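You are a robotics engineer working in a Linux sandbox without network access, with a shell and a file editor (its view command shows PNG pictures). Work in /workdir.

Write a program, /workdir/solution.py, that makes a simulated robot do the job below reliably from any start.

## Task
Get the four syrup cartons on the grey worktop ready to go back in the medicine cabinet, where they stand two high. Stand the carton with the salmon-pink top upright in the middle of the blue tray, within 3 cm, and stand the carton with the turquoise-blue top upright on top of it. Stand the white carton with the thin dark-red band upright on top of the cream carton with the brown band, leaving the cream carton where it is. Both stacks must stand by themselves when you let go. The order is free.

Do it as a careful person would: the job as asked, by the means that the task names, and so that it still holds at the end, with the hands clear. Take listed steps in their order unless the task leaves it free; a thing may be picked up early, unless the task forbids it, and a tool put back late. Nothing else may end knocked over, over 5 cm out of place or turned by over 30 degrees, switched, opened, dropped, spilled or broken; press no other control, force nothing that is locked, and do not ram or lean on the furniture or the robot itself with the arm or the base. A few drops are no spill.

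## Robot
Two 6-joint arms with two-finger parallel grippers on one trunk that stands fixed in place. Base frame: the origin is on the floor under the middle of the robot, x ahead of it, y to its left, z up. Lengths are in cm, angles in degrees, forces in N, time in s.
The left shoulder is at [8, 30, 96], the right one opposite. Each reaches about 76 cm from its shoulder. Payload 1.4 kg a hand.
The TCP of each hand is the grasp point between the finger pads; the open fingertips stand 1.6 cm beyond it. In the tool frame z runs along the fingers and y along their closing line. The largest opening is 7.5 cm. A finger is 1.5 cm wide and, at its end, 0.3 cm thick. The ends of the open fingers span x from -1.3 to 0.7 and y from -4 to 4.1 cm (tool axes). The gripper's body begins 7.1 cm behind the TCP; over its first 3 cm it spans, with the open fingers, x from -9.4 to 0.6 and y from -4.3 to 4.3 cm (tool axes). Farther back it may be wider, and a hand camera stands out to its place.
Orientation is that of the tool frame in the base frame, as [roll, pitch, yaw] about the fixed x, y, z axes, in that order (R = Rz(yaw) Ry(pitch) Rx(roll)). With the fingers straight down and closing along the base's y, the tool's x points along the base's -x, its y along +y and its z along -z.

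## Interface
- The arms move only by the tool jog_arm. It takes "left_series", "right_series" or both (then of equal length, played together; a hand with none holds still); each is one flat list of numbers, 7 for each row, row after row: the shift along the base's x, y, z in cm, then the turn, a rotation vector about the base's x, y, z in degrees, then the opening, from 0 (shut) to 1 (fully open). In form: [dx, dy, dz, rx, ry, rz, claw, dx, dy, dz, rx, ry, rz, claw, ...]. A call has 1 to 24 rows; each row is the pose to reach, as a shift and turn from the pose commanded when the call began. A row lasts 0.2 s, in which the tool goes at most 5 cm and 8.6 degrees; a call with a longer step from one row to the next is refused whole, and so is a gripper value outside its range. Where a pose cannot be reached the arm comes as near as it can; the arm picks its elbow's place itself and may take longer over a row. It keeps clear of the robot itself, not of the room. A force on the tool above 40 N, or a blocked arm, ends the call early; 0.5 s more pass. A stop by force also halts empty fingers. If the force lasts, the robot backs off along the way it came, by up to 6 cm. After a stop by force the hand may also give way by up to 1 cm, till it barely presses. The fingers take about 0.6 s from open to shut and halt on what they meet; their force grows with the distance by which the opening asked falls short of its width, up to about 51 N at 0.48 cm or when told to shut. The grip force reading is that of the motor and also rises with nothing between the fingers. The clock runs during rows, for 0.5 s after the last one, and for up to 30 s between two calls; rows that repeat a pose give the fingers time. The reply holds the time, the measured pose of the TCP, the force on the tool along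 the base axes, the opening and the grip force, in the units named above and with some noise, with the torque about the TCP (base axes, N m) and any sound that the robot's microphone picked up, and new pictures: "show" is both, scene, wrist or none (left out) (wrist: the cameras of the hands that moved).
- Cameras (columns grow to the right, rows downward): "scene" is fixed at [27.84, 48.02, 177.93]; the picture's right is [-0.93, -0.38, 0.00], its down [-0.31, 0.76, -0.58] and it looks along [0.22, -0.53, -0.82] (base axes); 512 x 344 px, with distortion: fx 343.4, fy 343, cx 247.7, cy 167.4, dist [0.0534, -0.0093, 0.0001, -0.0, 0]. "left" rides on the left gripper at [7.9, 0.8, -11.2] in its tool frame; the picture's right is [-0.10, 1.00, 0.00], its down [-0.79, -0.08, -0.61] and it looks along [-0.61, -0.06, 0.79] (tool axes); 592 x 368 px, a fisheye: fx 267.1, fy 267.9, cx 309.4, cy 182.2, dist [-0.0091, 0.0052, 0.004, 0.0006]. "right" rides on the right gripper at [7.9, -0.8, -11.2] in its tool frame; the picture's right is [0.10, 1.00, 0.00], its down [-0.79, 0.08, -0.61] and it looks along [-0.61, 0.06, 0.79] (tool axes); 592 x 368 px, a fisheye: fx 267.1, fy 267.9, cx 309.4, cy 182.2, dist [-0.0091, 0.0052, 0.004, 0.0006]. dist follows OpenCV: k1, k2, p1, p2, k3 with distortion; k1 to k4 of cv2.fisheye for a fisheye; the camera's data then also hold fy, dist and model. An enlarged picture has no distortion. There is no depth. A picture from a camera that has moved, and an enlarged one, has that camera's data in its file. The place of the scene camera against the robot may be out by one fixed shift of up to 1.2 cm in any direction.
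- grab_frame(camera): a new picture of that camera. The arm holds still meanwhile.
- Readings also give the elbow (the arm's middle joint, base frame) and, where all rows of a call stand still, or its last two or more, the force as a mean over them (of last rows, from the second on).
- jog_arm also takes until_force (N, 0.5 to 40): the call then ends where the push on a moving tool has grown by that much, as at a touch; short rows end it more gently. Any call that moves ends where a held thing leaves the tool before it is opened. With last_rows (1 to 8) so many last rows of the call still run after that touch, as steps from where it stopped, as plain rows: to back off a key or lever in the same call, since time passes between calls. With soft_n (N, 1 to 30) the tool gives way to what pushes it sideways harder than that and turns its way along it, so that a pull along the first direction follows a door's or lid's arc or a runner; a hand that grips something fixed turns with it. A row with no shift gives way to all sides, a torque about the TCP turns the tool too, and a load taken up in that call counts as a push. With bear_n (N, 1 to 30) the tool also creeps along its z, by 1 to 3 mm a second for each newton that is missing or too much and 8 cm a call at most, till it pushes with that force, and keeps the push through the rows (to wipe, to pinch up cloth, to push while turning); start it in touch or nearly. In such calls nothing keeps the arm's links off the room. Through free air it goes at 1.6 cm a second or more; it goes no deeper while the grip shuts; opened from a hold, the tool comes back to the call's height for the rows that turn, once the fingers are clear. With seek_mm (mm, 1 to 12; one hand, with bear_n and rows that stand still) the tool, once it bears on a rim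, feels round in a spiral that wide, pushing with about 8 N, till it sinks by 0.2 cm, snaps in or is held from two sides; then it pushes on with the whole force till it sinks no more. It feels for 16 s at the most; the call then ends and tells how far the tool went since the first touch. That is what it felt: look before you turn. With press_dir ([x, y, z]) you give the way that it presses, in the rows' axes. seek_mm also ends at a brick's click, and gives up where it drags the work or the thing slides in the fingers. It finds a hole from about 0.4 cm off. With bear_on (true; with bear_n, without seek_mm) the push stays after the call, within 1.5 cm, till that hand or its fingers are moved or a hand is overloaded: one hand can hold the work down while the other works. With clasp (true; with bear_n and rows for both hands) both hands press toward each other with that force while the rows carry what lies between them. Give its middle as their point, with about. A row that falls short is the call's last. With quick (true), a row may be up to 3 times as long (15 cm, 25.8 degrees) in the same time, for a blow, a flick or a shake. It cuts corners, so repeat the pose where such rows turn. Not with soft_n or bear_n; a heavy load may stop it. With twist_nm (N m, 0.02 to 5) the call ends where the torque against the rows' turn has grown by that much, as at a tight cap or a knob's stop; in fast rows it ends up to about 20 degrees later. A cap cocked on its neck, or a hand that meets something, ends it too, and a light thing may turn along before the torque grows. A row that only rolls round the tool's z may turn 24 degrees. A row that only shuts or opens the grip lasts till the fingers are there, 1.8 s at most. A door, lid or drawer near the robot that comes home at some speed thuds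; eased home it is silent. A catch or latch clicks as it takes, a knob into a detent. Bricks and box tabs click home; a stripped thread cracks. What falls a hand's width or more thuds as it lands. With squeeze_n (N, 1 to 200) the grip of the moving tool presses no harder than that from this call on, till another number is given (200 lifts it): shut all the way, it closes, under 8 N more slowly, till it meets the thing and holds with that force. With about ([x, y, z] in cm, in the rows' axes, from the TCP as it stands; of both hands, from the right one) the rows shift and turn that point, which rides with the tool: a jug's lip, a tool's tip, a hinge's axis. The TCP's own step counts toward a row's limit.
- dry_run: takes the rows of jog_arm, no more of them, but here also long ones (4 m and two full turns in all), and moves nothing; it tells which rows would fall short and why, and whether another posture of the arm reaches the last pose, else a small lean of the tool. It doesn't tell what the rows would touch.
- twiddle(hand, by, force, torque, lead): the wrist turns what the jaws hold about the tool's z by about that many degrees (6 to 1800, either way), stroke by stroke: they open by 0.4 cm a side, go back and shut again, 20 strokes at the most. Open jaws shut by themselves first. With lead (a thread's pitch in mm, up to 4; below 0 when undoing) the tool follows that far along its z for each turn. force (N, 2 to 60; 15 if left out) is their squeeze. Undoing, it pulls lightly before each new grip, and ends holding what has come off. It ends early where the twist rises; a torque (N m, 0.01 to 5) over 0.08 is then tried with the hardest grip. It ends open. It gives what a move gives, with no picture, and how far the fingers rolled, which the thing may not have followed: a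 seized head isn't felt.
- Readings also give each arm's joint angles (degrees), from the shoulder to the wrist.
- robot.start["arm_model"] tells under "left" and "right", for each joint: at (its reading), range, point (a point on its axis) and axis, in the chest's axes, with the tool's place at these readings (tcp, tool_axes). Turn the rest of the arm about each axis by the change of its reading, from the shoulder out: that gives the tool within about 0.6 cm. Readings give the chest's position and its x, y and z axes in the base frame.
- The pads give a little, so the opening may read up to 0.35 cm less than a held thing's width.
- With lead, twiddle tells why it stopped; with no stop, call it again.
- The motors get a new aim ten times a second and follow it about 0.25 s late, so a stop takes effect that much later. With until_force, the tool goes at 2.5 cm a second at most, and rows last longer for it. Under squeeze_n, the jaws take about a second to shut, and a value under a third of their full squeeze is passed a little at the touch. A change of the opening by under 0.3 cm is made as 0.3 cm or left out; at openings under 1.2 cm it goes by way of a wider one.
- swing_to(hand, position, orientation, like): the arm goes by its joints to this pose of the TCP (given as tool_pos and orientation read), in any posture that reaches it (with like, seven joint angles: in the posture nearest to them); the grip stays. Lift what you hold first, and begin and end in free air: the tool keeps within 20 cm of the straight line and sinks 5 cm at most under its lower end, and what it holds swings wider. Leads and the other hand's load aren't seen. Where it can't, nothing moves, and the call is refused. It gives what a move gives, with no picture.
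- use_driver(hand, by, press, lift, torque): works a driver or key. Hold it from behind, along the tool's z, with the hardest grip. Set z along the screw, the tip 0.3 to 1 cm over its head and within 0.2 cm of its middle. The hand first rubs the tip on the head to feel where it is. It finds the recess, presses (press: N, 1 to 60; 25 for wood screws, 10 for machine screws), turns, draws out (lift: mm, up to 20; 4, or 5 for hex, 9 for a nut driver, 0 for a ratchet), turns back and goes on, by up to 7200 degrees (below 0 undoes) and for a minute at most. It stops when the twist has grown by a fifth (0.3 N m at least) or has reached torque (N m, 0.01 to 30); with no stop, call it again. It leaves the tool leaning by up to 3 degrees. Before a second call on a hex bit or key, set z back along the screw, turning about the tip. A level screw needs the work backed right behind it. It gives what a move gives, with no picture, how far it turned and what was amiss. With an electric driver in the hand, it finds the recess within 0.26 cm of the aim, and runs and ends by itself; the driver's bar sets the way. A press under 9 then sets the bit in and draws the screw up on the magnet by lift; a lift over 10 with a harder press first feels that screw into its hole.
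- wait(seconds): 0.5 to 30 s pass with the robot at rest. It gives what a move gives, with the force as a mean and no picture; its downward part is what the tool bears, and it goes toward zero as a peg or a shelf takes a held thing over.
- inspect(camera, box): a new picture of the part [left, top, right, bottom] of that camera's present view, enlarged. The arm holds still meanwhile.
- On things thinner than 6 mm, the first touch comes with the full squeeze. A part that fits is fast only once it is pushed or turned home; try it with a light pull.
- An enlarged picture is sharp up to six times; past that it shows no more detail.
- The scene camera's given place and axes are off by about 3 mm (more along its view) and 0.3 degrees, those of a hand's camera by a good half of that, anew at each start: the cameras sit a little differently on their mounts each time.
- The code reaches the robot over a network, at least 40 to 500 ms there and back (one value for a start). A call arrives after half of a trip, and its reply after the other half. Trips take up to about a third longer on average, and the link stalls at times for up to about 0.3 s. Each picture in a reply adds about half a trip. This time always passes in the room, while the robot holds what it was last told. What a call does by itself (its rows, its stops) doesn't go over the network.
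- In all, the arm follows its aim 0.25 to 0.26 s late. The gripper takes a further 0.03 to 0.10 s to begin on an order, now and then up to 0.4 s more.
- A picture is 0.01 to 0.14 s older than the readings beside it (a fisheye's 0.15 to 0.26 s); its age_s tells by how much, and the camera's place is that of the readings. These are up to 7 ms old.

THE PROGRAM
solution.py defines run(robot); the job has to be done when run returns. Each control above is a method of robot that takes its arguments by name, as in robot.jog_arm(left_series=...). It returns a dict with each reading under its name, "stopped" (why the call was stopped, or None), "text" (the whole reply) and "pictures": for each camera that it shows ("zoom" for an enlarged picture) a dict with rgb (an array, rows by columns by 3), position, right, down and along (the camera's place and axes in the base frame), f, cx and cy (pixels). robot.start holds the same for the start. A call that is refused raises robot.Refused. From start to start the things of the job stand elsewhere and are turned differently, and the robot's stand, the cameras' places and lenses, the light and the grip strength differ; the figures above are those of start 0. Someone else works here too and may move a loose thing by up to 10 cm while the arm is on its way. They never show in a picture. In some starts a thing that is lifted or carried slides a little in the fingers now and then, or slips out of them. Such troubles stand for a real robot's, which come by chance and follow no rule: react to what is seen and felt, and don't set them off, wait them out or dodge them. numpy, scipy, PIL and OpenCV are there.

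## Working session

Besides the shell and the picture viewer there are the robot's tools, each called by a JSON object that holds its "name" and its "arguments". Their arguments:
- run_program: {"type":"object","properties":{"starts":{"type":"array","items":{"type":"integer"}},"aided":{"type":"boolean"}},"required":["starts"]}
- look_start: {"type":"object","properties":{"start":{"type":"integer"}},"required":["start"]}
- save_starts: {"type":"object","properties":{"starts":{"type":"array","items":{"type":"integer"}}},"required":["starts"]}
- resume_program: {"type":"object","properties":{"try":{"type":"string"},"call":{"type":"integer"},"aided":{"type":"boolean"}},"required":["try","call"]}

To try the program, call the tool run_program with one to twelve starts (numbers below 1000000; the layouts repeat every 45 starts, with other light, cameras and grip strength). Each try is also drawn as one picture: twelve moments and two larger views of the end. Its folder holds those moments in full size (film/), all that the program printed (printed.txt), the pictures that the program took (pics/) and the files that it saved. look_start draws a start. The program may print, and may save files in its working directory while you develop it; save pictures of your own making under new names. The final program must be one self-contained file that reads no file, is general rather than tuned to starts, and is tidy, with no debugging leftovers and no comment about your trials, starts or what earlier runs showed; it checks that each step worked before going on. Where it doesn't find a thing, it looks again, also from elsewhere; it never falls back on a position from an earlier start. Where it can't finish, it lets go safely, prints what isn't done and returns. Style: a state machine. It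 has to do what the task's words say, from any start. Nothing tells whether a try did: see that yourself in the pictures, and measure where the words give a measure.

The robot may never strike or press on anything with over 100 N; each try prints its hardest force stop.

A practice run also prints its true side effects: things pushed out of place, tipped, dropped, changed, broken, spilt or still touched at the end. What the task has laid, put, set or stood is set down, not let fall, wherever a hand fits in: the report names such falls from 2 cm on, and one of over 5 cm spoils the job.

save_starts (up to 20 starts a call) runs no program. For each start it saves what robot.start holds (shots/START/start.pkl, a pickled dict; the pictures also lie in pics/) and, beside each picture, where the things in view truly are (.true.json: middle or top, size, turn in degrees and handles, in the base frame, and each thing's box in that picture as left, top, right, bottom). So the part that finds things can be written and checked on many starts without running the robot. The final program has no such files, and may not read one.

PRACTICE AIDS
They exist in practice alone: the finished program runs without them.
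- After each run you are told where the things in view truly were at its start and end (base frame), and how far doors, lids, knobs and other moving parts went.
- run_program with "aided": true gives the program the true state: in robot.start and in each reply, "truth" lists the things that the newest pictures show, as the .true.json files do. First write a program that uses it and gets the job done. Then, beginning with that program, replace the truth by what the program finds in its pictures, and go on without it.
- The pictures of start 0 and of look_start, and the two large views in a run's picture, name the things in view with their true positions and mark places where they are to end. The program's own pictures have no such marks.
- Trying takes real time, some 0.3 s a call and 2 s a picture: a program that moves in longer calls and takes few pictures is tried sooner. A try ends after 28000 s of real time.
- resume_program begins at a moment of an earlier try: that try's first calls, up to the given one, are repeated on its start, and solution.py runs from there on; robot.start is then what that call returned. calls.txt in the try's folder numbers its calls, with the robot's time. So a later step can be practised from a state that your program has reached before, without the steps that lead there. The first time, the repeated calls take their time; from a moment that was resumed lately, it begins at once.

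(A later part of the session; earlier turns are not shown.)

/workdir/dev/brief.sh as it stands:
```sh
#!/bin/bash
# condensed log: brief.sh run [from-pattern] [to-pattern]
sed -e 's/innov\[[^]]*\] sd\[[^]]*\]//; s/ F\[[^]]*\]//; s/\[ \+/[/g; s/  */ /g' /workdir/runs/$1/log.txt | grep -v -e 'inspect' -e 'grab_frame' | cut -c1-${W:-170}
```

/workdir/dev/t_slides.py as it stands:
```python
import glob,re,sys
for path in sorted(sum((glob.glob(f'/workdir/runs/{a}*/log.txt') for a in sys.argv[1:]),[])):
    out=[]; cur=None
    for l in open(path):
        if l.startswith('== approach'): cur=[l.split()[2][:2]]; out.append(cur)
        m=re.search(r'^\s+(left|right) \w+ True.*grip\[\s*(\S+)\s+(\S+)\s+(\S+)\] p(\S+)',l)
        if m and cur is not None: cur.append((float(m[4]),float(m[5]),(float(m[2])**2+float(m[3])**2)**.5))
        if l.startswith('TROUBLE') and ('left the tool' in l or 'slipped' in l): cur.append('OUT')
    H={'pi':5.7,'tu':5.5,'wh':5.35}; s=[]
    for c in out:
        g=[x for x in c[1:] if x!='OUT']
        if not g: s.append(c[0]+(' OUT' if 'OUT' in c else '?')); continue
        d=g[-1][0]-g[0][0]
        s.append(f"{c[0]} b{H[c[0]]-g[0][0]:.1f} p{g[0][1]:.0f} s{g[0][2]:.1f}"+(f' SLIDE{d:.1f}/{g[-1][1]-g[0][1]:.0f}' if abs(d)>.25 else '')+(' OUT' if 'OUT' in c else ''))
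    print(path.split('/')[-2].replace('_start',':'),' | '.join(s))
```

```bash
cd /workdir/dev; python digest.py 025 | cut -c1-260; python t_slides.py 025; cat ../runs/025*/log.txt | grep -A1 '== carry' | grep route | awk '{print $5}' | sort -n | tr '\n' ' '; echo; for s in 207 210; do W=200 ./brief.sh 025_start$s | grep -e PLAN -e TROUBLE -e 'identify.*True'  | cut -c1-150; done
```

```text
025:196 n160 pk0.5(0.7)[0.0 0.2] tu0.1 wh0.1 sl1.4  
025:200 n144 pk0.9(1.0)[-0.0 -0.1] tu0.3 wh0.2 sl1.1  
025:202 n144 pk0.5(0.7)[-0.2 -0.1] tu0.4 wh0.2 sl0.8  
025:203 n163 pk0.5(0.6)[-0.1  0.0] tu0.2 wh0.2 sl1.1  the right arm stopped: stopped i
025:204 n144 pk1.3(1.5)[-0.2 -0.0] tu0.2 wh0.4 sl1.3  
025:205 n138 pk0.5(0.6)[-0.1 -0.1] tu0.2 wh0.2 sl1.2  
025:206 n139 pk1.5(1.6)[-0.1 -0.1] tu0.2 wh0.2 sl1.1  
025:207 n248 pk0.4(0.3)[0.0 0.1] tu0.2 wh0.5 sl2.0 turquoise TILT90#69 the left arm stopped: stopped in
025:208 n182 pk1.9(1.9)[-0.0 -0.1] tu0.4 wh0.3 sl0.6  
025:209 n137 pk0.5(0.4)[0.1 0.0] tu0.5 wh0.5 sl1.8  
025:210 n247 pk1.9(1.9)[0.0 0.1] tu0.3 wh0.2 sl1.0 white TILT90#110 the left arm stopped: stopped in
025:211 n146 pk1.6(1.8)[-0.1 -0.1] tu0.1 wh0.2 sl1.4 pink[0.3 0.1 0.1]#125-126set_ 
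025:196 pi b2.6 p33 s0.2 | wh b4.4 p32 s0.3 SLIDE0.4/1 | tu b4.4 p24 s0.4
025:200 pi b3.6 p32 s0.3 | tu b4.6 p25 s0.1 | wh b4.7 p32 s0.1
025:202 wh b3.8 p34 s0.2 | pi b2.1 p14 s0.2 SLIDE0.4/3 | tu b2.5 p15 s1.2 SLIDE0.8/-1
025:203 wh b4.5 p26 s0.4 | pi b2.6 p15 s0.5 OUT | pi b2.7 p15 s0.6 | tu b1.6 p11 s1.0 SLIDE0.5/-3
025:204 pi b1.5 p7 s0.6 | tu b2.6 p15 s0.2 | wh b4.4 p31 s0.1
025:205 pi b2.5 p14 s0.6 | tu b1.6 p10 s1.0 | wh b4.3 p32 s0.1
025:206 pi b3.7 p19 s0.5 | wh b4.8 p42 s0.3 | tu b1.8 p10 s1.2
025:207 pi b4.6 p32 s0.1 | tu b4.4 p24 s0.1 OUT | tu b5.4 p28 s0.6 SLIDE0.5/1 | tu b4.7 p25 s0.3 SLIDE0.3/1 | wh b4.4 p42 s0.1 SLIDE0.3/4
025:208 pi b0.0 p44 s0.2 SLIDE0.5/2 | pi b1.5 p11 s0.5 | wh b4.4 p32 s0.2 | tu b1.0 p15 s1.2 SLIDE0.9/3
025:209 pi b4.4 p41 s0.5 | wh b4.6 p42 s0.2 SLIDE0.4/3 | tu b4.2 p24 s0.3
025:210 pi b2.8 p14 s0.7 | tu b1.3 p11 s1.1 SLIDE0.5/-2 | wh b4.1 p42 s0.4 OUT | wh b5.5 p39 s0.6 | wh b4.2 p41 s0.2
025:211 pi b4.6 p25 s1.5 | wh b4.8 p42 s0.2 | tu b2.7 p15 s0.5
100 103 103 104 105 105 105 107 109 109 109 109 110 110 110 110 110 111 111 111 111 111 111 112 112 112 112 112 113 113 113 113 113 114 114 115 115 115 115 116 117 117 
 identify scene pink at[46.60 -8.40 92.70] tilt0 True q0.89/33 q0.03/1 q0.03/1 q0.08/2 T err[0.33 -0.33 -0.00]
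 identify scene turquoise at[45.80 -20.40 92.50] tilt0 True q0.84/36 q0.33/13 q0.16/6 q0.04/2 T err[0.34 -0.38 -0.00]
 identify scene white at[46.60 16.80 92.35] tilt0 True q0.82/24 q0.34/9 q0.41/12 q0.01/0 T err[0.25 -0.36 0.05]
 identify scene cream at[44.60 4.00 92.35] tilt0 True q0.77/31 q0.34/13 q0.53/22 q0.09/4 T err[0.22 -0.42 0.05]
 PLAN pi l c0 p32 s0.0 b4.5 l0 tray[65.74 5.03] | tu l c0 p25 s0.0 b4.5 l0 pink[65.74 5.03] | wh l c1 p42 s0.0 b4.5 l0 cream[44.70 4.52] 4.5s [-0.01 0
 PLAN pi l c0 p32 s0.1 b4.6 l0 tray[65.66 5.10] | tu l c0 p25 s0.0 b4.5 l0 pink[65.66 5.10] | wh l c1 p42 s0.0 b4.5 l0 cream[44.67 4.60] 1.3s [-0.04 0
 PLAN tu l c0 p25 s0.0 b4.5 l0 pink[65.84 5.07] | wh l c1 p42 s0.0 b4.5 l0 cream[44.61 4.60] 1.2s [-0.03 0.14]
 PLAN tu l c0 p24 s0.1 b4.4 l0 pink[65.83 5.07] | wh l c1 p42 s0.0 b4.5 l0 cream[44.58 4.61] 0.5s [-0.06 0.15]
TROUBLE the left arm stopped: stopped in row 10 (left hand): the held thing left the tool; the commanded pose is now the measured one
 identify scene turquoise at[47.80 -11.20 89.25] tilt90 True q0.76/33 q0.67/30 q0.11/6 q0.41/21 q0.01/1 q0.02/1 q0.03/1 q0.04/2 T err[0.08 0.11 0.05] 
 PLAN tu r c24 p28 s0.7 b5.3 l0 None[44.70 -20.12] 1.1s [-0.04 0.15]
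 PLAN tu r c15 p28 s0.6 b5.4 l0 None[44.70 -20.12] 0.7s [0.10 -0.16]
 PLAN tu l c0 p25 s0.0 b4.5 l0 pink[65.67 4.96] | wh l c1 p42 s0.0 b4.5 l0 cream[44.39 4.60] 1.4s [0.12 -0.15]
 PLAN tu l c0 p25 s0.3 b4.7 l0 pink[65.67 4.98] | wh l c1 p42 s0.0 b4.5 l0 cream[44.40 4.60] 0.6s [0.06 -0.12]
 PLAN wh l c1 p42 s0.0 b4.5 l0 cream[44.40 4.59] 0.5s [0.06 -0.08]
 PLAN wh l c1 p42 s0.1 b4.4 l0 cream[44.41 4.60] 0.0s [0.10 -0.09]
 identify scene pink at[50.60 -2.40 92.70] tilt0 True q0.60/28 q0.04/2 q0.11/4 q0.11/5 T err[-0.22 0.16 -0.00]
 identify scene turquoise at[52.60 -13.60 92.50] tilt0 True q0.93/36 q0.04/1 q0.11/3 q0.09/3 T err[-0.26 0.17 -0.00]
 identify scene white at[52.60 20.00 92.35] tilt0 True q0.79/36 q0.53/24 q0.26/13 q0.05/2 T err[-0.20 0.12 0.05]
 identify scene cream at[44.20 13.20 92.35] tilt0 True q0.88/43 q0.04/2 q0.55/25 q0.29/13 T err[-0.20 0.15 0.05]
 PLAN pi l c15 p15 s0.6 b2.5 l4 tray[77.48 6.62] | tu l c20 p11 s1.2 b1.5 l8 pink[76.82 6.83] | wh l c3 p42 s0.0 b4.5 l0 cream[44.48 12.58] 4.4s [0.25
 PLAN pi l c13 p14 s0.7 b2.8 l4 tray[77.52 6.58] | tu l c20 p11 s1.2 b1.5 l8 pink[76.86 6.80] | wh l c3 p42 s0.0 b4.5 l0 cream[44.46 12.64] 3.0s [0.36
 PLAN tu l c20 p11 s1.2 b1.5 l8 pink[76.87 6.75] | wh l c3 p42 s0.0 b4.5 l0 cream[44.38 12.62] 0.7s [0.27 -0.15]
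 PLAN tu l c12 p11 s1.1 b1.4 l8 pink[76.86 6.75] | wh l c3 p42 s0.0 b4.5 l0 cream[44.37 12.62] 0.3s [0.27 -0.17]
 PLAN wh l c3 p42 s0.0 b4.5 l0 cream[44.39 12.61] 0.3s [0.27 -0.16]
 PLAN wh l c0 p42 s0.4 b4.1 l0 cream[44.38 12.61] 0.0s [0.25 -0.17]
TROUBLE the left arm stopped: stopped in row 7 (left hand): the held thing left the tool; the commanded pose is now the measured one
 identify scene white at[51.40 18.40 89.30] tilt90 True q0.62/25 q0.40/19 q0.24/11 q0.74/30 q0.03/2 q0.02/1 q0.01/1 q0.03/1 T err[-0.22 -0.18 -0.00] t
 PLAN wh l c33 p39 s0.7 b5.3 l0 None[44.48 -6.17] 1.5s [0.22 -0.16]
 PLAN wh l c36 p39 s0.6 b5.5 l0 None[44.48 -10.17] 1.4s [0.24 -0.17]
 PLAN wh l c0 p42 s0.0 b4.5 l0 cream[44.39 12.59] 0.4s [0.17 -0.18]
 PLAN wh l c0 p41 s0.2 b4.2 l0 cream[44.40 12.61] 0.0s [0.22 -0.18]
```

View /workdir/runs/025_start207/film.png

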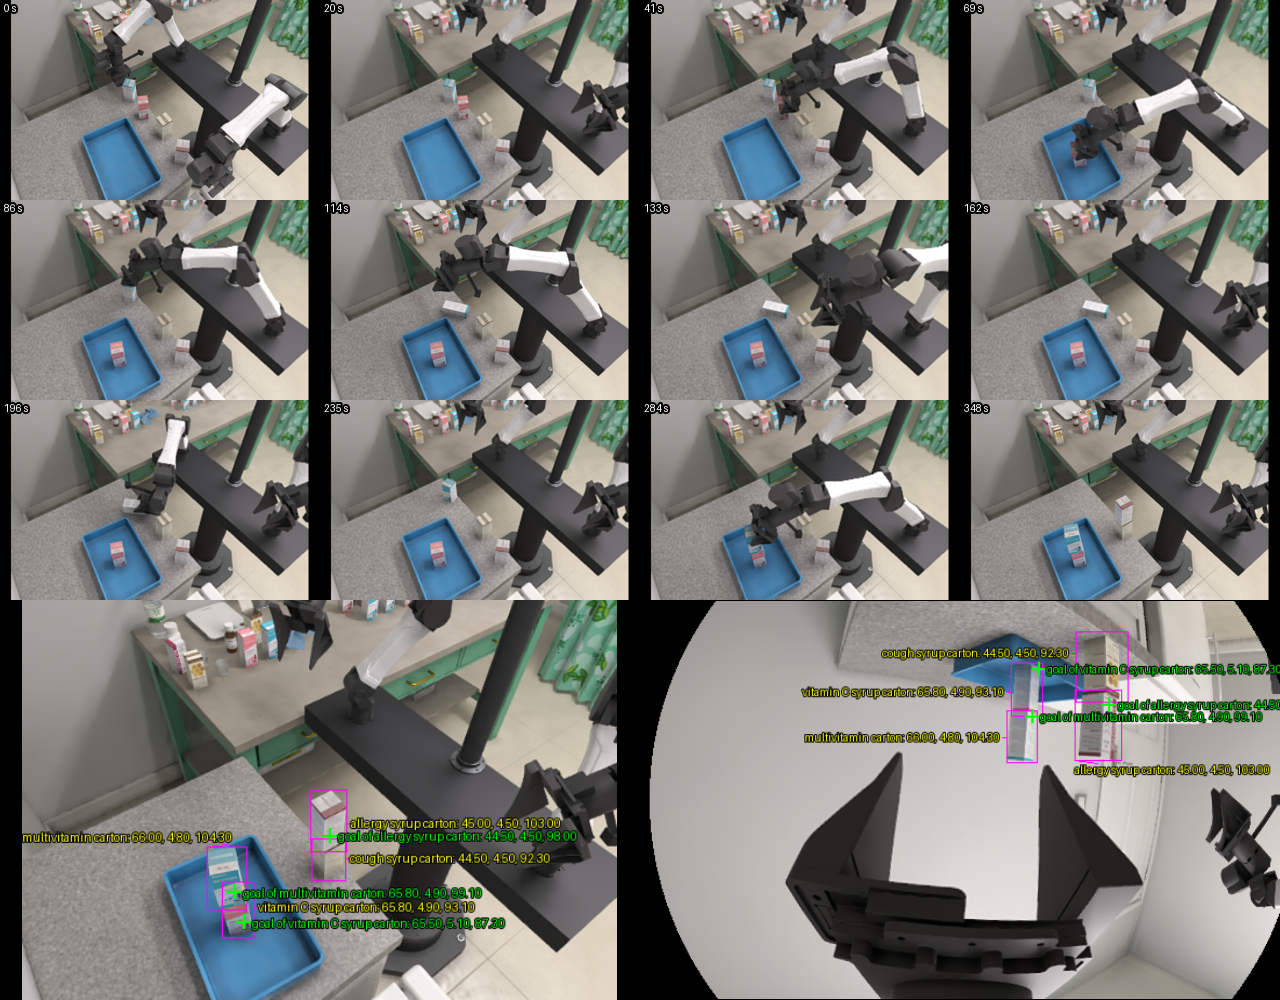

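{"name": "run_program", "arguments": {"starts": [212,213,214,215,216,217,218,219,220,221,222,223], "aided": true}}

```text
start 212: the program ran to its end; ended at 209 s after 149 calls; force stops 0; side effects: none; picture: runs/026_start212/film.png
truly, at the start (base frame, cm): vitamin C syrup carton middle [42.2, -9.4, 92.7], turned 178.0 degrees; blue stock tray top [67.1, -7.1, 87.3], turned 130.0 degrees; multivitamin carton middle [40.2, -26.5, 92.5], turned -159.0 degrees; allergy syrup carton middle [41.6, 17.0, 92.3], turned 79.0 degrees; cough syrup carton middle [40.2, 10.6, 92.3], turned -179.0 degrees; expired cough syrup carton middle [28.5, -78.5, 85.3], turned 174.0 degrees; top supply chest drawer middle [59.2, -5.0, 74.4], slid to 0.0 (shut 0.0, open 44.5); blue stock tray middle [67.1, -7.1, 89.5], turned 130.0 degrees
truly, at the end (base frame, cm): vitamin C syrup carton middle [66.6, -7.5, 93.1], turned -160.0 degrees; blue stock tray top [67.1, -7.1, 87.3], turned 129.0 degrees; multivitamin carton middle [67.0, -7.3, 104.3], turned -161.0 degrees; allergy syrup carton middle [40.5, 10.0, 103.0], turned 73.0 degrees; cough syrup carton middle [40.5, 9.9, 92.3], turned 169.0 degrees
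truly, parts that move: top supply chest drawer slides from 0 (shut) to 445 (open) mm: 0 at the start, 0 to 0 on the way, 0 at the end; second supply chest drawer slides from 0 (shut) to 445 (open) mm: 0 at the start, 0 to 0 on the way, 0 at the end
Setback: the right arm has no free way.
Setback: the right arm has no free way.
Both stacks stand.

start 213: the program ran to its end; ended at 462 s after 323 calls; force stops 0; side effects: none; picture: runs/026_start213/film.png
truly, at the start (base frame, cm): vitamin C syrup carton middle [55.1, -1.4, 92.7], turned -47.0 degrees; blue stock tray top [81.1, -11.5, 87.3], turned 163.0 degrees; multivitamin carton middle [56.0, -17.9, 92.5], turned 24.0 degrees; allergy syrup carton middle [49.5, 15.6, 92.3], turned 69.0 degrees; cough syrup carton middle [45.2, -1.2, 92.3], turned -116.0 degrees; top supply chest drawer middle [64.2, -5.0, 74.4], slid to 0.0 (shut 0.0, open 44.5); second supply chest drawer middle [64.2, -5.0, 60.9], slid to 0.0 (shut 0.0, open 44.5)
truly, at the end (base frame, cm): vitamin C syrup carton middle [79.6, -12.0, 93.1], turned -76.0 degrees; blue stock tray top [81.1, -11.5, 87.3], turned 162.0 degrees; multivitamin carton middle [79.3, -12.0, 104.3], turned 14.0 degrees; allergy syrup carton middle [45.3, -1.5, 103.0], turned -26.0 degrees; cough syrup carton middle [45.2, -1.2, 92.3], turned -116.0 degrees
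truly, parts that move: top supply chest drawer slides from 0 (shut) to 445 (open) mm: 0 at the start, 0 to 0 on the way, 0 at the end; second supply chest drawer slides from 0 (shut) to 445 (open) mm: 0 at the start, 0 to 0 on the way, 0 at the end
Setback: the left arm stopped: stopped in row 7 (left hand): the held thing left the tool; the commanded pose is now the measured one.
Setback: the left arm stopped: stopped in row 7 (left hand): the held thing left the tool; the commanded pose is now the measured one.
Both stacks stand.

start 214: the program ran to its end; ended at 227 s after 141 calls; force stops 0; side effects: none; picture: runs/026_start214/film.png
truly, at the start (base frame, cm): vitamin C syrup carton middle [50.0, -21.5, 92.7], turned -162.0 degrees; blue stock tray top [79.2, -23.7, 87.3], turned 92.0 degrees; multivitamin carton middle [59.6, -33.7, 92.5], turned -28.0 degrees; allergy syrup carton middle [52.3, -8.2, 92.3], turned -177.0 degrees; cough syrup carton middle [62.7, -3.8, 92.3], turned 52.0 degrees
truly, at the end (base frame, cm): vitamin C syrup carton middle [77.9, -23.8, 93.1], turned -175.0 degrees; blue stock tray top [79.2, -23.7, 87.3], turned 92.0 degrees; multivitamin carton middle [77.7, -23.6, 104.3], turned 4.0 degrees; allergy syrup carton middle [61.9, -4.4, 103.0], turned -143.0 degrees; cough syrup carton middle [62.7, -3.8, 92.3], turned 52.0 degrees
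truly, parts that move: top supply chest drawer slides from 0 (shut) to 445 (open) mm: 0 at the start, 0 to 0 on the way, 0 at the end; second supply chest drawer slides from 0 (shut) to 445 (open) mm: 0 at the start, 0 to 0 on the way, 0 at the end
Both stacks stand.

start 215: the program ran to its end; ended at 230 s after 146 calls; force stops 0; side effects: none; picture: runs/026_start215/film.png
truly, at the start (base frame, cm): vitamin C syrup carton middle [55.6, -18.1, 92.7], turned 92.0 degrees; blue stock tray top [77.6, -10.9, 87.3], turned -4.0 degrees; multivitamin carton middle [53.3, -31.3, 92.5], turned 42.0 degrees; allergy syrup carton middle [55.2, 17.9, 92.3], turned -73.0 degrees; cough syrup carton middle [56.2, -11.2, 92.3], turned -160.0 degrees; top supply chest drawer middle [69.2, -5.0, 74.4], slid to 0.0 (shut 0.0, open 44.5); blue stock tray middle [77.6, -10.9, 89.5], turned -4.0 degrees
truly, at the end (base frame, cm): vitamin C syrup carton middle [77.3, -11.4, 93.1], turned 117.0 degrees; blue stock tray top [77.7, -10.9, 87.3], turned -4.0 degrees; multivitamin carton middle [77.2, -11.7, 104.3], turned 27.0 degrees; allergy syrup carton middle [56.6, -11.2, 103.0], turned -70.0 degrees; cough syrup carton middle [56.2, -11.2, 92.3], turned -160.0 degrees
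truly, parts that move: top supply chest drawer slides from 0 (shut) to 445 (open) mm: 0 at the start, 0 to 0 on the way, 0 at the end; second supply chest drawer slides from 0 (shut) to 445 (open) mm: 0 at the start, 0 to 0 on the way, 0 at the end
Both stacks stand.

start 216: the program ran to its end; ended at 196 s after 141 calls; force stops 0; side effects: none; picture: runs/026_start216/film.png
truly, at the start (base frame, cm): vitamin C syrup carton middle [50.5, -16.7, 92.7], turned 1.0 degrees; blue stock tray top [72.3, -8.1, 87.3], turned 172.0 degrees; multivitamin carton middle [51.8, -32.2, 92.5], turned -146.0 degrees; allergy syrup carton middle [47.4, 1.5, 92.3], turned 164.0 degrees; cough syrup carton middle [53.8, -7.8, 92.3], turned 13.0 degrees; top supply chest drawer middle [64.2, -5.0, 74.4], slid to 0.0 (shut 0.0, open 44.5)
truly, at the end (base frame, cm): vitamin C syrup carton middle [72.6, -8.4, 93.1], turned 17.0 degrees; blue stock tray top [72.3, -8.1, 87.3], turned 172.0 degrees; multivitamin carton middle [72.3, -8.3, 104.3], turned -162.0 degrees; allergy syrup carton middle [54.1, -8.0, 103.0], turned 117.0 degrees; cough syrup carton middle [53.8, -7.8, 92.3], turned 12.0 degrees
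truly, parts that move: top supply chest drawer slides from 0 (shut) to 445 (open) mm: 0 at the start, 0 to 0 on the way, 0 at the end; second supply chest drawer slides from 0 (shut) to 445 (open) mm: 0 at the start, 0 to 0 on the way, 0 at the end
Both stacks stand.

start 217: the program ran to its end; ended at 230 s after 138 calls; force stops 0; side effects: none; picture: runs/026_start217/film.png
truly, at the start (base frame, cm): vitamin C syrup carton middle [44.0, -8.7, 92.7], turned 126.0 degrees; blue stock tray top [78.5, -8.6, 87.3], turned 148.0 degrees; multivitamin carton middle [47.7, -29.3, 92.5], turned 158.0 degrees; allergy syrup carton middle [64.7, 17.7, 92.3], turned -110.0 degrees; cough syrup carton middle [44.9, 9.5, 92.3], turned 74.0 degrees; top supply chest drawer middle [64.2, -5.0, 74.4], slid to 0.0 (shut 0.0, open 44.5)
truly, at the end (base frame, cm): vitamin C syrup carton middle [77.2, -8.9, 93.1], turned 95.0 degrees; blue stock tray top [78.5, -8.6, 87.3], turned 148.0 degrees; multivitamin carton middle [77.1, -8.9, 104.3], turned -163.0 degrees; allergy syrup carton middle [45.1, 9.3, 103.0], turned -106.0 degrees; cough syrup carton middle [44.9, 9.5, 92.3], turned 74.0 degrees
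truly, parts that move: top supply chest drawer slides from 0 (shut) to 445 (open) mm: 0 at the start, 0 to 0 on the way, 0 at the end; second supply chest drawer slides from 0 (shut) to 445 (open) mm: 0 at the start, 0 to 0 on the way, 0 at the end
Both stacks stand.

start 218: the program ran to its end; ended at 193 s after 139 calls; force stops 0; side effects: none; picture: runs/026_start218/film.png
truly, at the start (base frame, cm): vitamin C syrup carton middle [55.8, -11.9, 92.7], turned -39.0 degrees; blue stock tray top [70.8, 0.5, 87.3], turned -176.0 degrees; multivitamin carton middle [44.6, -19.2, 92.5], turned -26.0 degrees; allergy syrup carton middle [53.3, 11.0, 92.3], turned 108.0 degrees; cough syrup carton middle [46.9, -4.4, 92.3], turned 30.0 degrees; top supply chest drawer middle [54.2, -5.0, 74.4], slid to 0.0 (shut 0.0, open 44.5); blue stock tray middle [70.8, 0.5, 89.5], turned -176.0 degrees; second supply chest drawer middle [54.2, -5.0, 60.9], slid to 0.0 (shut 0.0, open 44.5)
truly, at the end (base frame, cm): vitamin C syrup carton middle [70.9, 1.0, 93.1], turned -76.0 degrees; blue stock tray top [70.8, 0.5, 87.3], turned -176.0 degrees; multivitamin carton middle [70.7, 1.1, 104.3], turned -24.0 degrees; allergy syrup carton middle [47.3, -4.2, 103.0], turned 120.0 degrees; cough syrup carton middle [46.9, -4.4, 92.3], turned 30.0 degrees
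truly, parts that move: top supply chest drawer slides from 0 (shut) to 445 (open) mm: 0 at the start, 0 to 0 on the way, 0 at the end; second supply chest drawer slides from 0 (shut) to 445 (open) mm: 0 at the start, 0 to 0 on the way, 0 at the end
Both stacks stand.

start 219: the program ran to its end; ended at 197 s after 140 calls; force stops 0; side effects: none; picture: runs/026_start219/film.png
truly, at the start (base frame, cm): vitamin C syrup carton middle [48.7, -19.8, 92.7], turned -172.0 degrees; blue stock tray top [75.5, -3.6, 87.3], turned 165.0 degrees; multivitamin carton middle [56.9, -27.0, 92.5], turned -17.0 degrees; allergy syrup carton middle [63.0, 17.2, 92.3], turned -174.0 degrees; cough syrup carton middle [44.0, -4.4, 92.3], turned 81.0 degrees; top supply chest drawer middle [64.2, -5.0, 74.4], slid to 0.0 (shut 0.0, open 44.5); blue stock tray middle [75.5, -3.6, 89.5], turned 165.0 degrees; second supply chest drawer middle [64.2, -5.0, 60.9], slid to 0.0 (shut 0.0, open 44.5)
truly, at the end (base frame, cm): vitamin C syrup carton middle [73.9, -4.1, 93.1], turned -159.0 degrees; blue stock tray top [75.5, -3.6, 87.3], turned 165.0 degrees; multivitamin carton middle [73.9, -4.1, 104.3], turned 21.0 degrees; allergy syrup carton middle [44.1, -4.3, 103.0], turned 171.0 degrees; cough syrup carton middle [44.0, -4.4, 92.3], turned 81.0 degrees
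truly, parts that move: top supply chest drawer slides from 0 (shut) to 445 (open) mm: 0 at the start, 0 to 0 on the way, 0 at the end; second supply chest drawer slides from 0 (shut) to 445 (open) mm: 0 at the start, 0 to 0 on the way, 0 at the end
Both stacks stand.

start 220: the program ran to its end; ended at 179 s after 132 calls; force stops 0; side effects: none; picture: runs/026_start220/film.png
truly, at the start (base frame, cm): vitamin C syrup carton middle [45.4, -20.9, 92.7], turned 119.0 degrees; blue stock tray top [69.5, -33.6, 87.3], turned -45.0 degrees; multivitamin carton middle [35.2, -49.2, 92.5], turned -166.0 degrees; allergy syrup carton middle [49.8, 1.0, 92.3], turned 8.0 degrees; cough syrup carton middle [39.0, -31.1, 92.3], turned 43.0 degrees
truly, at the end (base frame, cm): vitamin C syrup carton middle [68.9, -33.8, 93.1], turned 86.0 degrees; blue stock tray top [69.5, -33.6, 87.3], turned -45.0 degrees; multivitamin carton middle [69.2, -33.6, 104.3], turned 176.0 degrees; allergy syrup carton middle [39.1, -31.0, 103.0], turned -47.0 degrees; cough syrup carton middle [39.0, -31.1, 92.3], turned 43.0 degrees
truly, parts that move: top supply chest drawer slides from 0 (shut) to 445 (open) mm: 0 at the start, 0 to 0 on the way, 0 at the end; second supply chest drawer slides from 0 (shut) to 445 (open) mm: 0 at the start, 0 to 0 on the way, 0 at the end
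Both stacks stand.

start 221: the program ran to its end; ended at 284 s after 182 calls; force stops 0; side effects: none; picture: runs/026_start221/film.png
truly, at the start (base frame, cm): vitamin C syrup carton middle [52.2, -24.7, 92.7], turned -71.0 degrees; blue stock tray top [79.7, -8.7, 87.3], turned -45.0 degrees; multivitamin carton middle [45.2, -31.1, 92.5], turned -152.0 degrees; allergy syrup carton middle [47.7, 12.1, 92.3], turned -48.0 degrees; cough syrup carton middle [46.7, -6.1, 92.3], turned -14.0 degrees; top supply chest drawer middle [64.2, -5.0, 74.4], slid to 0.0 (shut 0.0, open 44.5)
truly, at the end (base frame, cm): vitamin C syrup carton middle [78.2, -8.9, 93.1], turned -98.0 degrees; blue stock tray top [79.7, -8.7, 87.3], turned -45.0 degrees; multivitamin carton middle [78.1, -8.9, 104.3], turned -164.0 degrees; allergy syrup carton middle [47.0, -6.5, 103.0], turned -14.0 degrees; cough syrup carton middle [46.7, -6.2, 92.3], turned -14.0 degrees
truly, parts that move: top supply chest drawer slides from 0 (shut) to 445 (open) mm: 0 at the start, 0 to 0 on the way, 0 at the end; second supply chest drawer slides from 0 (shut) to 445 (open) mm: 0 at the start, 0 to 0 on the way, 0 at the end
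Both stacks stand.

start 222: the program ran to its end; ended at 202 s after 134 calls; force stops 0; side effects: none; picture: runs/026_start222/film.png
truly, at the start (base frame, cm): vitamin C syrup carton middle [39.5, -16.2, 92.7], turned -130.0 degrees; blue stock tray top [76.5, -8.3, 87.3], turned -99.0 degrees; multivitamin carton middle [54.3, -27.4, 92.5], turned 29.0 degrees; allergy syrup carton middle [45.5, 15.7, 92.3], turned 173.0 degrees; cough syrup carton middle [48.8, -3.8, 92.3], turned -137.0 degrees; top supply chest drawer middle [59.2, -10.0, 74.4], slid to 0.0 (shut 0.0, open 44.5); second supply chest drawer middle [59.2, -10.0, 60.9], slid to 0.0 (shut 0.0, open 44.5)
truly, at the end (base frame, cm): vitamin C syrup carton middle [75.9, -9.8, 93.1], turned -138.0 degrees; blue stock tray top [76.5, -8.3, 87.3], turned -99.0 degrees; multivitamin carton middle [75.6, -9.6, 104.3], turned 17.0 degrees; allergy syrup carton middle [48.8, -3.9, 103.0], turned 133.0 degrees; cough syrup carton middle [48.8, -3.8, 92.3], turned -137.0 degrees
truly, parts that move: top supply chest drawer slides from 0 (shut) to 445 (open) mm: 0 at the start, 0 to 0 on the way, 0 at the end; second supply chest drawer slides from 0 (shut) to 445 (open) mm: 0 at the start, 0 to 0 on the way, 0 at the end
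Both stacks stand.

start 223: the program ran to its end; ended at 395 s after 318 calls; force stops 0; side effects: none; picture: runs/026_start223/film.png
truly, at the start (base frame, cm): vitamin C syrup carton middle [53.8, -18.6, 92.7], turned 48.0 degrees; blue stock tray top [78.1, -2.7, 87.3], turned 66.0 degrees; multivitamin carton middle [48.4, -25.9, 92.5], turned -161.0 degrees; allergy syrup carton middle [53.9, 12.6, 92.3], turned -151.0 degrees; cough syrup carton middle [49.0, -6.3, 92.3], turned 139.0 degrees; top supply chest drawer middle [64.2, -5.0, 74.4], slid to 0.0 (shut 0.0, open 44.5)
truly, at the end (base frame, cm): vitamin C syrup carton middle [77.0, -3.0, 93.1], turned 123.0 degrees; blue stock tray top [78.2, -2.7, 87.3], turned 66.0 degrees; multivitamin carton middle [76.3, -2.9, 104.3], turned -159.0 degrees; allergy syrup carton middle [49.1, -6.5, 103.0], turned -131.0 degrees; cough syrup carton middle [49.0, -6.3, 92.3], turned 139.0 degrees
truly, parts that move: top supply chest drawer slides from 0 (shut) to 445 (open) mm: 0 at the start, 0 to 0 on the way, 0 at the end; second supply chest drawer slides from 0 (shut) to 445 (open) mm: 0 at the start, 0 to 0 on the way, 0 at the end; third supply chest drawer slides from 0 (shut) to 445 (open) mm: 0 at the start, 0 to 0 on the way, 0 at the end
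Setback: the right arm stopped: stopped in row 6 (right hand): the held thing left the tool; the commanded pose is now the measured one.
Setback: the right arm stopped: stopped in row 9 (right hand): the held thing left the tool; the commanded pose is now the measured one.
Setback: the left arm stopped: stopped in row 6 (left hand): the held thing left the tool; the commanded pose is now the measured one.
Both stacks stand.
```

```bash
cd /workdir/dev; python digest.py 026 | cut -c1-300; python t_slides.py 026; W=190 ./brief.sh 026_start212 | grep -v -e 'scene' -e 'tray ' -e ' left ' -e ' right [ptwc]' | sed -n '1,200p' | grep -n -e PLAN -e TROUBLE -e route -e '==' | cut -c1-170
```

```text
026:212 n150 pk0.6(0.6)[-0.0  0.1] tu0.4 wh0.1 sl1.7 whit[-0.9 -5.0  5.2]#113-114reco crea[ 0.2 -0.6  0.0]#113-114reco the right arm has no free way|the right arm has no free way
026:213 n324 pk1.6(1.7)[-0.1 -0.1] tu0.3 wh0.3 sl1.1 white TILT90#65 the left arm stopped: stopped in|the left arm stopped: stopped in
026:214 n142 pk1.3(1.4)[-0.1 -0.1] tu0.3 wh1.0 sl0.4  
026:215 n147 pk0.6(0.7)[-0.0 -0.1] tu0.3 wh0.4 sl1.1  
026:216 n142 pk0.4(0.3)[-0.0  0.2] tu0.3 wh0.4 sl1.2 pink[0.3 0.1 0.1]#121-122set_ pink[-0.4 -0.1 -0.1]#126-127rele 
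026:217 n139 pk1.3(1.5)[-0.1 -0.0] tu0.1 wh0.3 sl1.1  
026:218 n140 pk0.5(0.4)[-0.1 -0.1] tu0.2 wh0.4 sl1.2  
026:219 n141 pk1.7(1.7)[-0.1 -0.1] tu0.0 wh0.1 sl0.9  
026:220 n133 pk0.6(0.6)[-0.0  0.0] tu0.4 wh0.1 sl1.5  
026:221 n183 pk1.5(1.5)[ 0.0 -0.1] tu0.1 wh0.4 sl1.3  
026:222 n135 pk1.6(1.7)[-0.2  0.0] tu0.4 wh0.1 sl0.7  
026:223 n319 pk1.2(1.3)[-0.0 -0.2] tu0.7 wh0.2 sl0.8 white TILT90#87 the right arm stopped: stopped i|the right arm stopped: stopped i|the left arm stopped: stopped in
026:212 pi b4.0 p42 s0.2 | tu b3.5 p25 s0.3 | wh b1.3 p42 s0.7
026:213 pi b2.8 p55 s0.2 | wh b4.3 p32 s0.3 OUT | wh OUT | wh b5.3 p50 s0.7 | wh b4.8 p43 s0.2 SLIDE0.4/1 | pi b2.6 p14 s0.4 | tu b1.6 p11 s1.1
026:214 wh b4.0 p35 s0.1 SLIDE0.6/3 | pi b3.5 p32 s1.3 | tu b3.4 p20 s0.5 SLIDE0.4/0
026:215 pi b3.5 p19 s1.5 | wh b3.4 p26 s0.2 | tu b1.7 p11 s0.8
026:216 pi b4.7 p25 s0.4 | wh b4.5 p32 s0.1 | tu b4.5 p25 s0.5
026:217 wh b4.2 p31 s0.1 | pi b3.7 p19 s1.1 | tu b2.4 p14 s1.1 SLIDE0.3/-1
026:218 pi b3.7 p19 s0.2 SLIDE0.4/2 | wh b4.6 p33 s0.2 | tu b3.6 p20 s0.7 SLIDE1.1/-2
026:219 wh b4.3 p42 s0.1 | pi b3.5 p19 s0.6 | tu b1.4 p10 s0.6
026:220 pi b4.5 p42 s0.0 | wh b4.5 p42 s0.2 | tu b4.3 p24 s0.1
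026:221 tu b4.5 p32 s0.3 | pi b1.4 p10 s1.6 | wh b4.3 p42 s0.2 | tu b1.8 p11 s1.1
026:222 wh b2.6 p34 s0.5 | pi b3.2 p19 s0.5 | tu b1.4 p10 s0.6
026:223 pi OUT | pi b1.8 p19 s1.3 | wh b5.0 p33 s0.1 OUT | wh b5.8 p40 s1.2 OUT | wh b5.4 p50 s1.2 | wh b4.1 p41 s0.1 SLIDE0.5/2 | tu b1.5 p10 s0.6 SLIDE0.4/-1
1:== clear_view 
6:== survey 
7:== choose 
8: PLAN pi r c3 p42 s0.0 b4.5 l0 tray[66.56 -8.52] | tu r c1 p25 s0.0 b3.5 l0 pink[66.56 -8.52] | wh r c17 p42 s0.0 b2.5 l0 cream[40.28 10.05] 8.3s [0.17 0.13]
9:== approach pink
10: route clear 3.9 top 111 0.1s
16:== grasp pink
20:== choose pink
21: PLAN pi r c2 p42 s0.2 b4.0 l0 tray[66.07 -8.50] | tu r c1 p32 s0.0 b4.5 l0 pink[66.07 -8.50] | wh r c15 p42 s0.6 b1.5 l0 cream[40.03 9.93] 3.7s [0.26 -0.16]
22:== carry pink
23: route clear 3.2 top 103 0.1s
25:== set_down pink
37:== release pink
40:== choose pink
41: PLAN tu r c1 p25 s0.0 b3.5 l0 pink[66.28 -8.37] | wh r c15 p42 s0.6 b1.5 l0 cream[39.92 9.94] 0.9s [0.34 -0.19]
42:== approach turquoise
43: route clear 3.2 top 107 0.1s
49:== grasp turquoise
53:== choose turquoise
54: PLAN tu r c0 p25 s0.3 b3.5 l0 pink[66.27 -8.41] | wh r c15 p42 s0.6 b1.5 l0 cream[39.86 9.96] 0.2s [0.37 -0.24]
55:== carry turquoise
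56: route clear 3.2 top 111 0.1s
58:== set_down turquoise
69:== release turquoise
72:== choose turquoise
73: PLAN wh r c15 p42 s0.6 b1.5 l0 cream[39.88 9.95] 0.3s [0.38 -0.18]
74:== approach white
75: route clear 4.0 top 117 0.1s
82:== grasp white
85:== choose white
86: PLAN wh r c1 p42 s0.7 b1.3 l0 cream[39.85 9.96] 0.0s [0.39 -0.19]
87:== carry white
88: route clear -0.8 top 112 0.1s
89:TROUBLE the right arm has no free way
91:== recover white
93:== survey white
94:== choose white
95: PLAN wh r c1 p41 s0.7 b1.3 l0 cream[39.86 9.82] 0.0s [0.40 -0.18]
96:== carry white
97: route clear -1.5 top 112 0.1s
98:TROUBLE the right arm has no free way
100:== recover white
102:== survey white
103:== choose white
104: PLAN wh r c1 p42 s0.7 b1.3 l0 cream[40.13 9.27] 0.0s [0.43 -0.18]
105:== carry white
106: route clear 3.6 top 112 0.1s
108:== set_down white
117:== release white
120:== choose white
121:== verify white
122: route clear 4.9 top 117 0.1s
125:== report white
```

```bash
cd /workdir/dev; W=200 ./brief.sh 026_start212 | sed -n '/== approach white/,/== set_down white/p' | grep -v -e ' pink ' -e turquoise -e 'tray ' -e 'left ' | cut -c1-170; echo; W=200 ./brief.sh 026_start214 | sed -n '/== set_down white/,/== choose/p' | grep -v -e ' pink ' -e turquoise -e 'tray ' | cut -c1-150
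```

```text
== approach white
 route clear 4.0 top 117 0.1s
 #94 t146.1 r 15r d[-9.78 11.88 -2.78] -> [53.77 3.01 113.68] err[-0.48 -0.39 1.55] 1.3deg sl1.91 o7.49 g0.0 
 #95 t149.8 r 15r d[-12.56 13.19 -9.22] -> [41.44 16.30 104.46] err[0.23 0.10 0.00] 0.2deg sl1.76 o7.49 g0.1 
 right white True q0.17/2 q0.65/7 T err[-0.35 -0.67 0.05]
 right cream True q0.94/9 T err[-0.34 -0.64 0.06]
 scene white True q0.76/33 T err[-0.35 -0.67 0.05]
 scene cream True q0.76/14 T err[-0.34 -0.64 0.06]
 scene white True q0.75/30 T err[-0.35 -0.67 0.05]
 scene cream True q0.74/13 T err[-0.33 -0.65 0.06]
 #100 t153.8 r 4r d[0.00 0.00 0.00] -> [41.43 16.32 104.48] err[-0.01 0.02 0.02] 0.0deg sl1.74 o7.49 g0.0 
 #101 t155.5 r 5r d[-0.29 0.51 -1.25] -> [41.23 16.75 101.85] err[0.09 -0.08 -1.38] 1.6deg sl2.45 o7.49 g0.0 
 right cream True q0.89/10 T err[-0.34 -0.64 0.06]
 #103 t157.5 r 4r d[-0.09 0.16 0.04] -> [41.13 16.96 101.86] err[-0.01 0.05 -0.03] 0.2deg sl3.05 o7.49 g0.1 
 #104 t159.6 r 7r d[0.04 -0.03 -3.62] -> [41.15 17.06 98.31] err[-0.02 0.13 0.07] 0.1deg sl4.74 o7.49 g0.1 
== grasp white
 right cream True q0.90/11 T err[-0.35 -0.64 0.06]
 #106 t163.0 r 4r d[0.00 0.00 0.00] -> [40.88 16.93 98.36] err[-0.27 -0.13 0.05] 0.3deg sl4.95 o4.56 g19.8 
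 #107 t164.9 r 6r d[-0.02 -0.02 3.50] -> [40.69 16.67 102.20] err[-0.17 -0.24 0.34] 0.0deg sl3.39 o4.56 g19.9 
 right white True q0.68/9 grip[-0.70 0.22 4.03] p41.5 tilt0.4 low90.80 T err[-0.35 -0.63 -0.02]
 right cream True q0.88/9 T err[-0.35 -0.64 0.06]
== choose white
 PLAN wh r c1 p42 s0.7 b1.3 l0 cream[39.85 9.96] 0.0s [0.39 -0.19]
== carry white
 route clear -0.8 top 112 0.1s
TROUBLE the right arm has no free way
PRINT Setback: the right arm has no free way.
== recover white
 #109 t167.8 r 8r d[-0.39 -1.95 4.99] -> [40.58 15.42 105.64] err[0.28 0.70 -1.55] 1.2deg sl1.84 o4.56 g20.0 
== survey white
 scene white True q0.42/14 q0.44/14 grip[-0.73 0.20 4.05] p40.9 tilt2.2 low94.16 T err[-0.08 -0.71 0.02] tilt=2
 scene cream False q0.25/3 q0.25/3 T err[-0.44 -0.54 0.05]
 scene white True q0.76/29 grip[-0.70 0.19 4.05] p41.3 tilt1.9 low94.14 T err[-0.17 -0.70 -0.02] tilt=2
 scene cream True q0.58/7 T err[-0.38 -0.70 0.05]
 right white True q0.51/15 q0.24/7 grip[-0.67 0.21 4.04] p41.5 tilt1.8 low94.05 T err[-0.20 -0.74 -0.11] tilt=2
== choose white
 PLAN wh r c1 p41 s0.7 b1.3 l0 cream[39.86 9.82] 0.0s [0.40 -0.18]
== carry white
 route clear -1.5 top 112 0.1s
TROUBLE the right arm has no free way
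PRINT Setback: the right arm has no free way.
== recover white
 #114 t173.2 r 10r d[-0.94 -4.91 4.96] -> [39.67 10.35 110.79] err[0.03 -0.16 0.19] 0.6deg sl1.64 o4.56 g19.8 
== survey white
 scene white True q0.41/13 q0.41/13 grip[-0.67 0.22 4.04] p41.4 tilt2.3 low99.23 T err[-0.20 -0.80 -0.10] tilt=2
 scene cream True q0.45/18 T err[-0.25 -0.67 0.05]
 right white True q0.78/23 grip[-0.67 0.24 4.02] p41.7 tilt2.1 low99.26 T err[-0.24 -0.74 -0.07] tilt=2
== choose white
 PLAN wh r c1 p42 s0.7 b1.3 l0 cream[40.13 9.27] 0.0s [0.43 -0.18]
== carry white
 route clear 3.6 top 112 0.1s
 #118 t177.2 r 6r d[-0.29 -2.03 3.33] -> [39.28 8.02 114.32] err[-0.10 -0.30 0.20] 0.4deg sl1.86 o4.56 g19.8 
 right white True q0.80/24 grip[-0.62 0.28 4.03] p41.9 tilt0.1 low102.89 T err[-0.37 -0.64 -0.15]
 scene cream True q0.83/42 T err[-0.37 -0.63 0.05]
 scene white True q0.71/27 grip[-0.62 0.28 4.02] p41.8 tilt0.2 low102.91 T err[-0.37 -0.68 -0.13]
 scene cream True q0.88/44 T err[-0.37 -0.62 0.05]
 scene white True q0.75/27 grip[-0.62 0.28 4.02] p41.8 tilt0.3 low103.00 T err[-0.36 -0.64 -0.04]
== set_down white

== set_down white
 #32 t68.3 r 7r d[-1.00 -0.71 -0.09] -> [58.02 -6.73 112.27] err[0.33 0.21 -0.81] 0.9deg sl0.93 o4.58 g17.4 
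 #33 t69.8 r 3r d[0.92 0.70 -1.00] -> [58.60 -6.17 112.51] err[-0.34 -0.14 1.24] 1.2deg sl0.88 o4.58 g16.3 
 #34 t71.3 r 3r d[0.43 0.23 -1.00] -> [59.17 -5.93 111.18] err[0.14 0.01 -0.33] 0.2deg sl0.98 o4.58 g17.1 
 #35 t72.8 r 3r d[0.61 0.55 -1.00] -> [59.56 -5.40 110.30] err[-0.22 -0.02 0.12] 0.3deg sl1.07 o4.58 g16.9 
 #36 t74.3 r 3r d[0.76 0.51 -0.95] -> [60.55 -4.90 109.32] err[0.23 -0.01 -0.03] 0.3deg sl0.83 o4.58 g17.0 
 #37 t75.8 r 3r d[0.40 0.41 -0.62] -> [60.86 -4.51 108.75] err[-0.09 -0.02 0.05] 0.2deg sl0.77 o4.58 g17.2 
 #38 t77.2 r 3r d[0.40 0.30 -0.50] -> [61.33 -4.18 108.24] err[0.07 0.03 -0.01] 0.3deg sl0.68 o4.58 g16.9 
 #39 t78.8 r 3r d[0.31 0.26 -0.50] -> [61.71 -3.93 107.89] err[0.07 -0.01 0.15] 0.3deg sl0.44 o4.58 g17.0 
 #40 t80.3 r 3r d[0.25 0.20 -0.50] -> [62.08 -3.66 107.86] err[0.12 0.07 0.47] 0.7deg sl0.36 o4.58 g17.4 
 right white True q0.75/24 grip[-0.15 -0.02 2.01] p38.1 tilt0.9 low98.03 T err[0.09 0.22 0.31]
 scene white True q0.76/30 grip[-0.19 0.00 2.01] p38.1 tilt0.5 low97.92 T err[-0.25 0.30 0.19]
 scene cream True q0.67/24 T err[-0.43 0.02 0.05]
 left cream True q0.82/27 T err[-0.43 -0.01 0.05]
 left white True q0.86/24 grip[-0.24 -0.01 2.01] p38.3 tilt0.5 low97.71 T err[-0.31 0.01 -0.01]
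 scene white True q0.70/28 grip[-0.24 -0.01 2.01] p38.3 tilt0.5 low97.71 T err[-0.32 0.02 -0.01]
 scene cream True q0.62/23 T err[-0.37 0.02 0.05]
== release white
 #45 t85.5 r 4r d[0.00 0.00 0.00] -> [62.19 -3.60 107.34] err[0.11 0.06 -0.52] 0.2deg sl0.46 o7.47 g0.1 
 right white True q0.75/26 T err[-0.39 0.07 0.05]
 #47 t89.4 r 12r d[-5.39 -4.06 6.87] -> [57.08 -7.21 114.52] err[0.28 0.45 0.31] 0.9deg sl1.08 o7.47 g0.1 
 right white True q0.74/23 T err[-0.42 -0.01 0.05]
 scene white True q0.83/43 T err[-0.39 -0.00 0.05]
 scene cream True q0.67/24 T err[-0.34 0.02 0.05]
 left cream True q0.81/27 T err[-0.34 -0.01 0.05]
 left white True q0.96/40 T err[-0.39 -0.00 0.05]
== choose white
```

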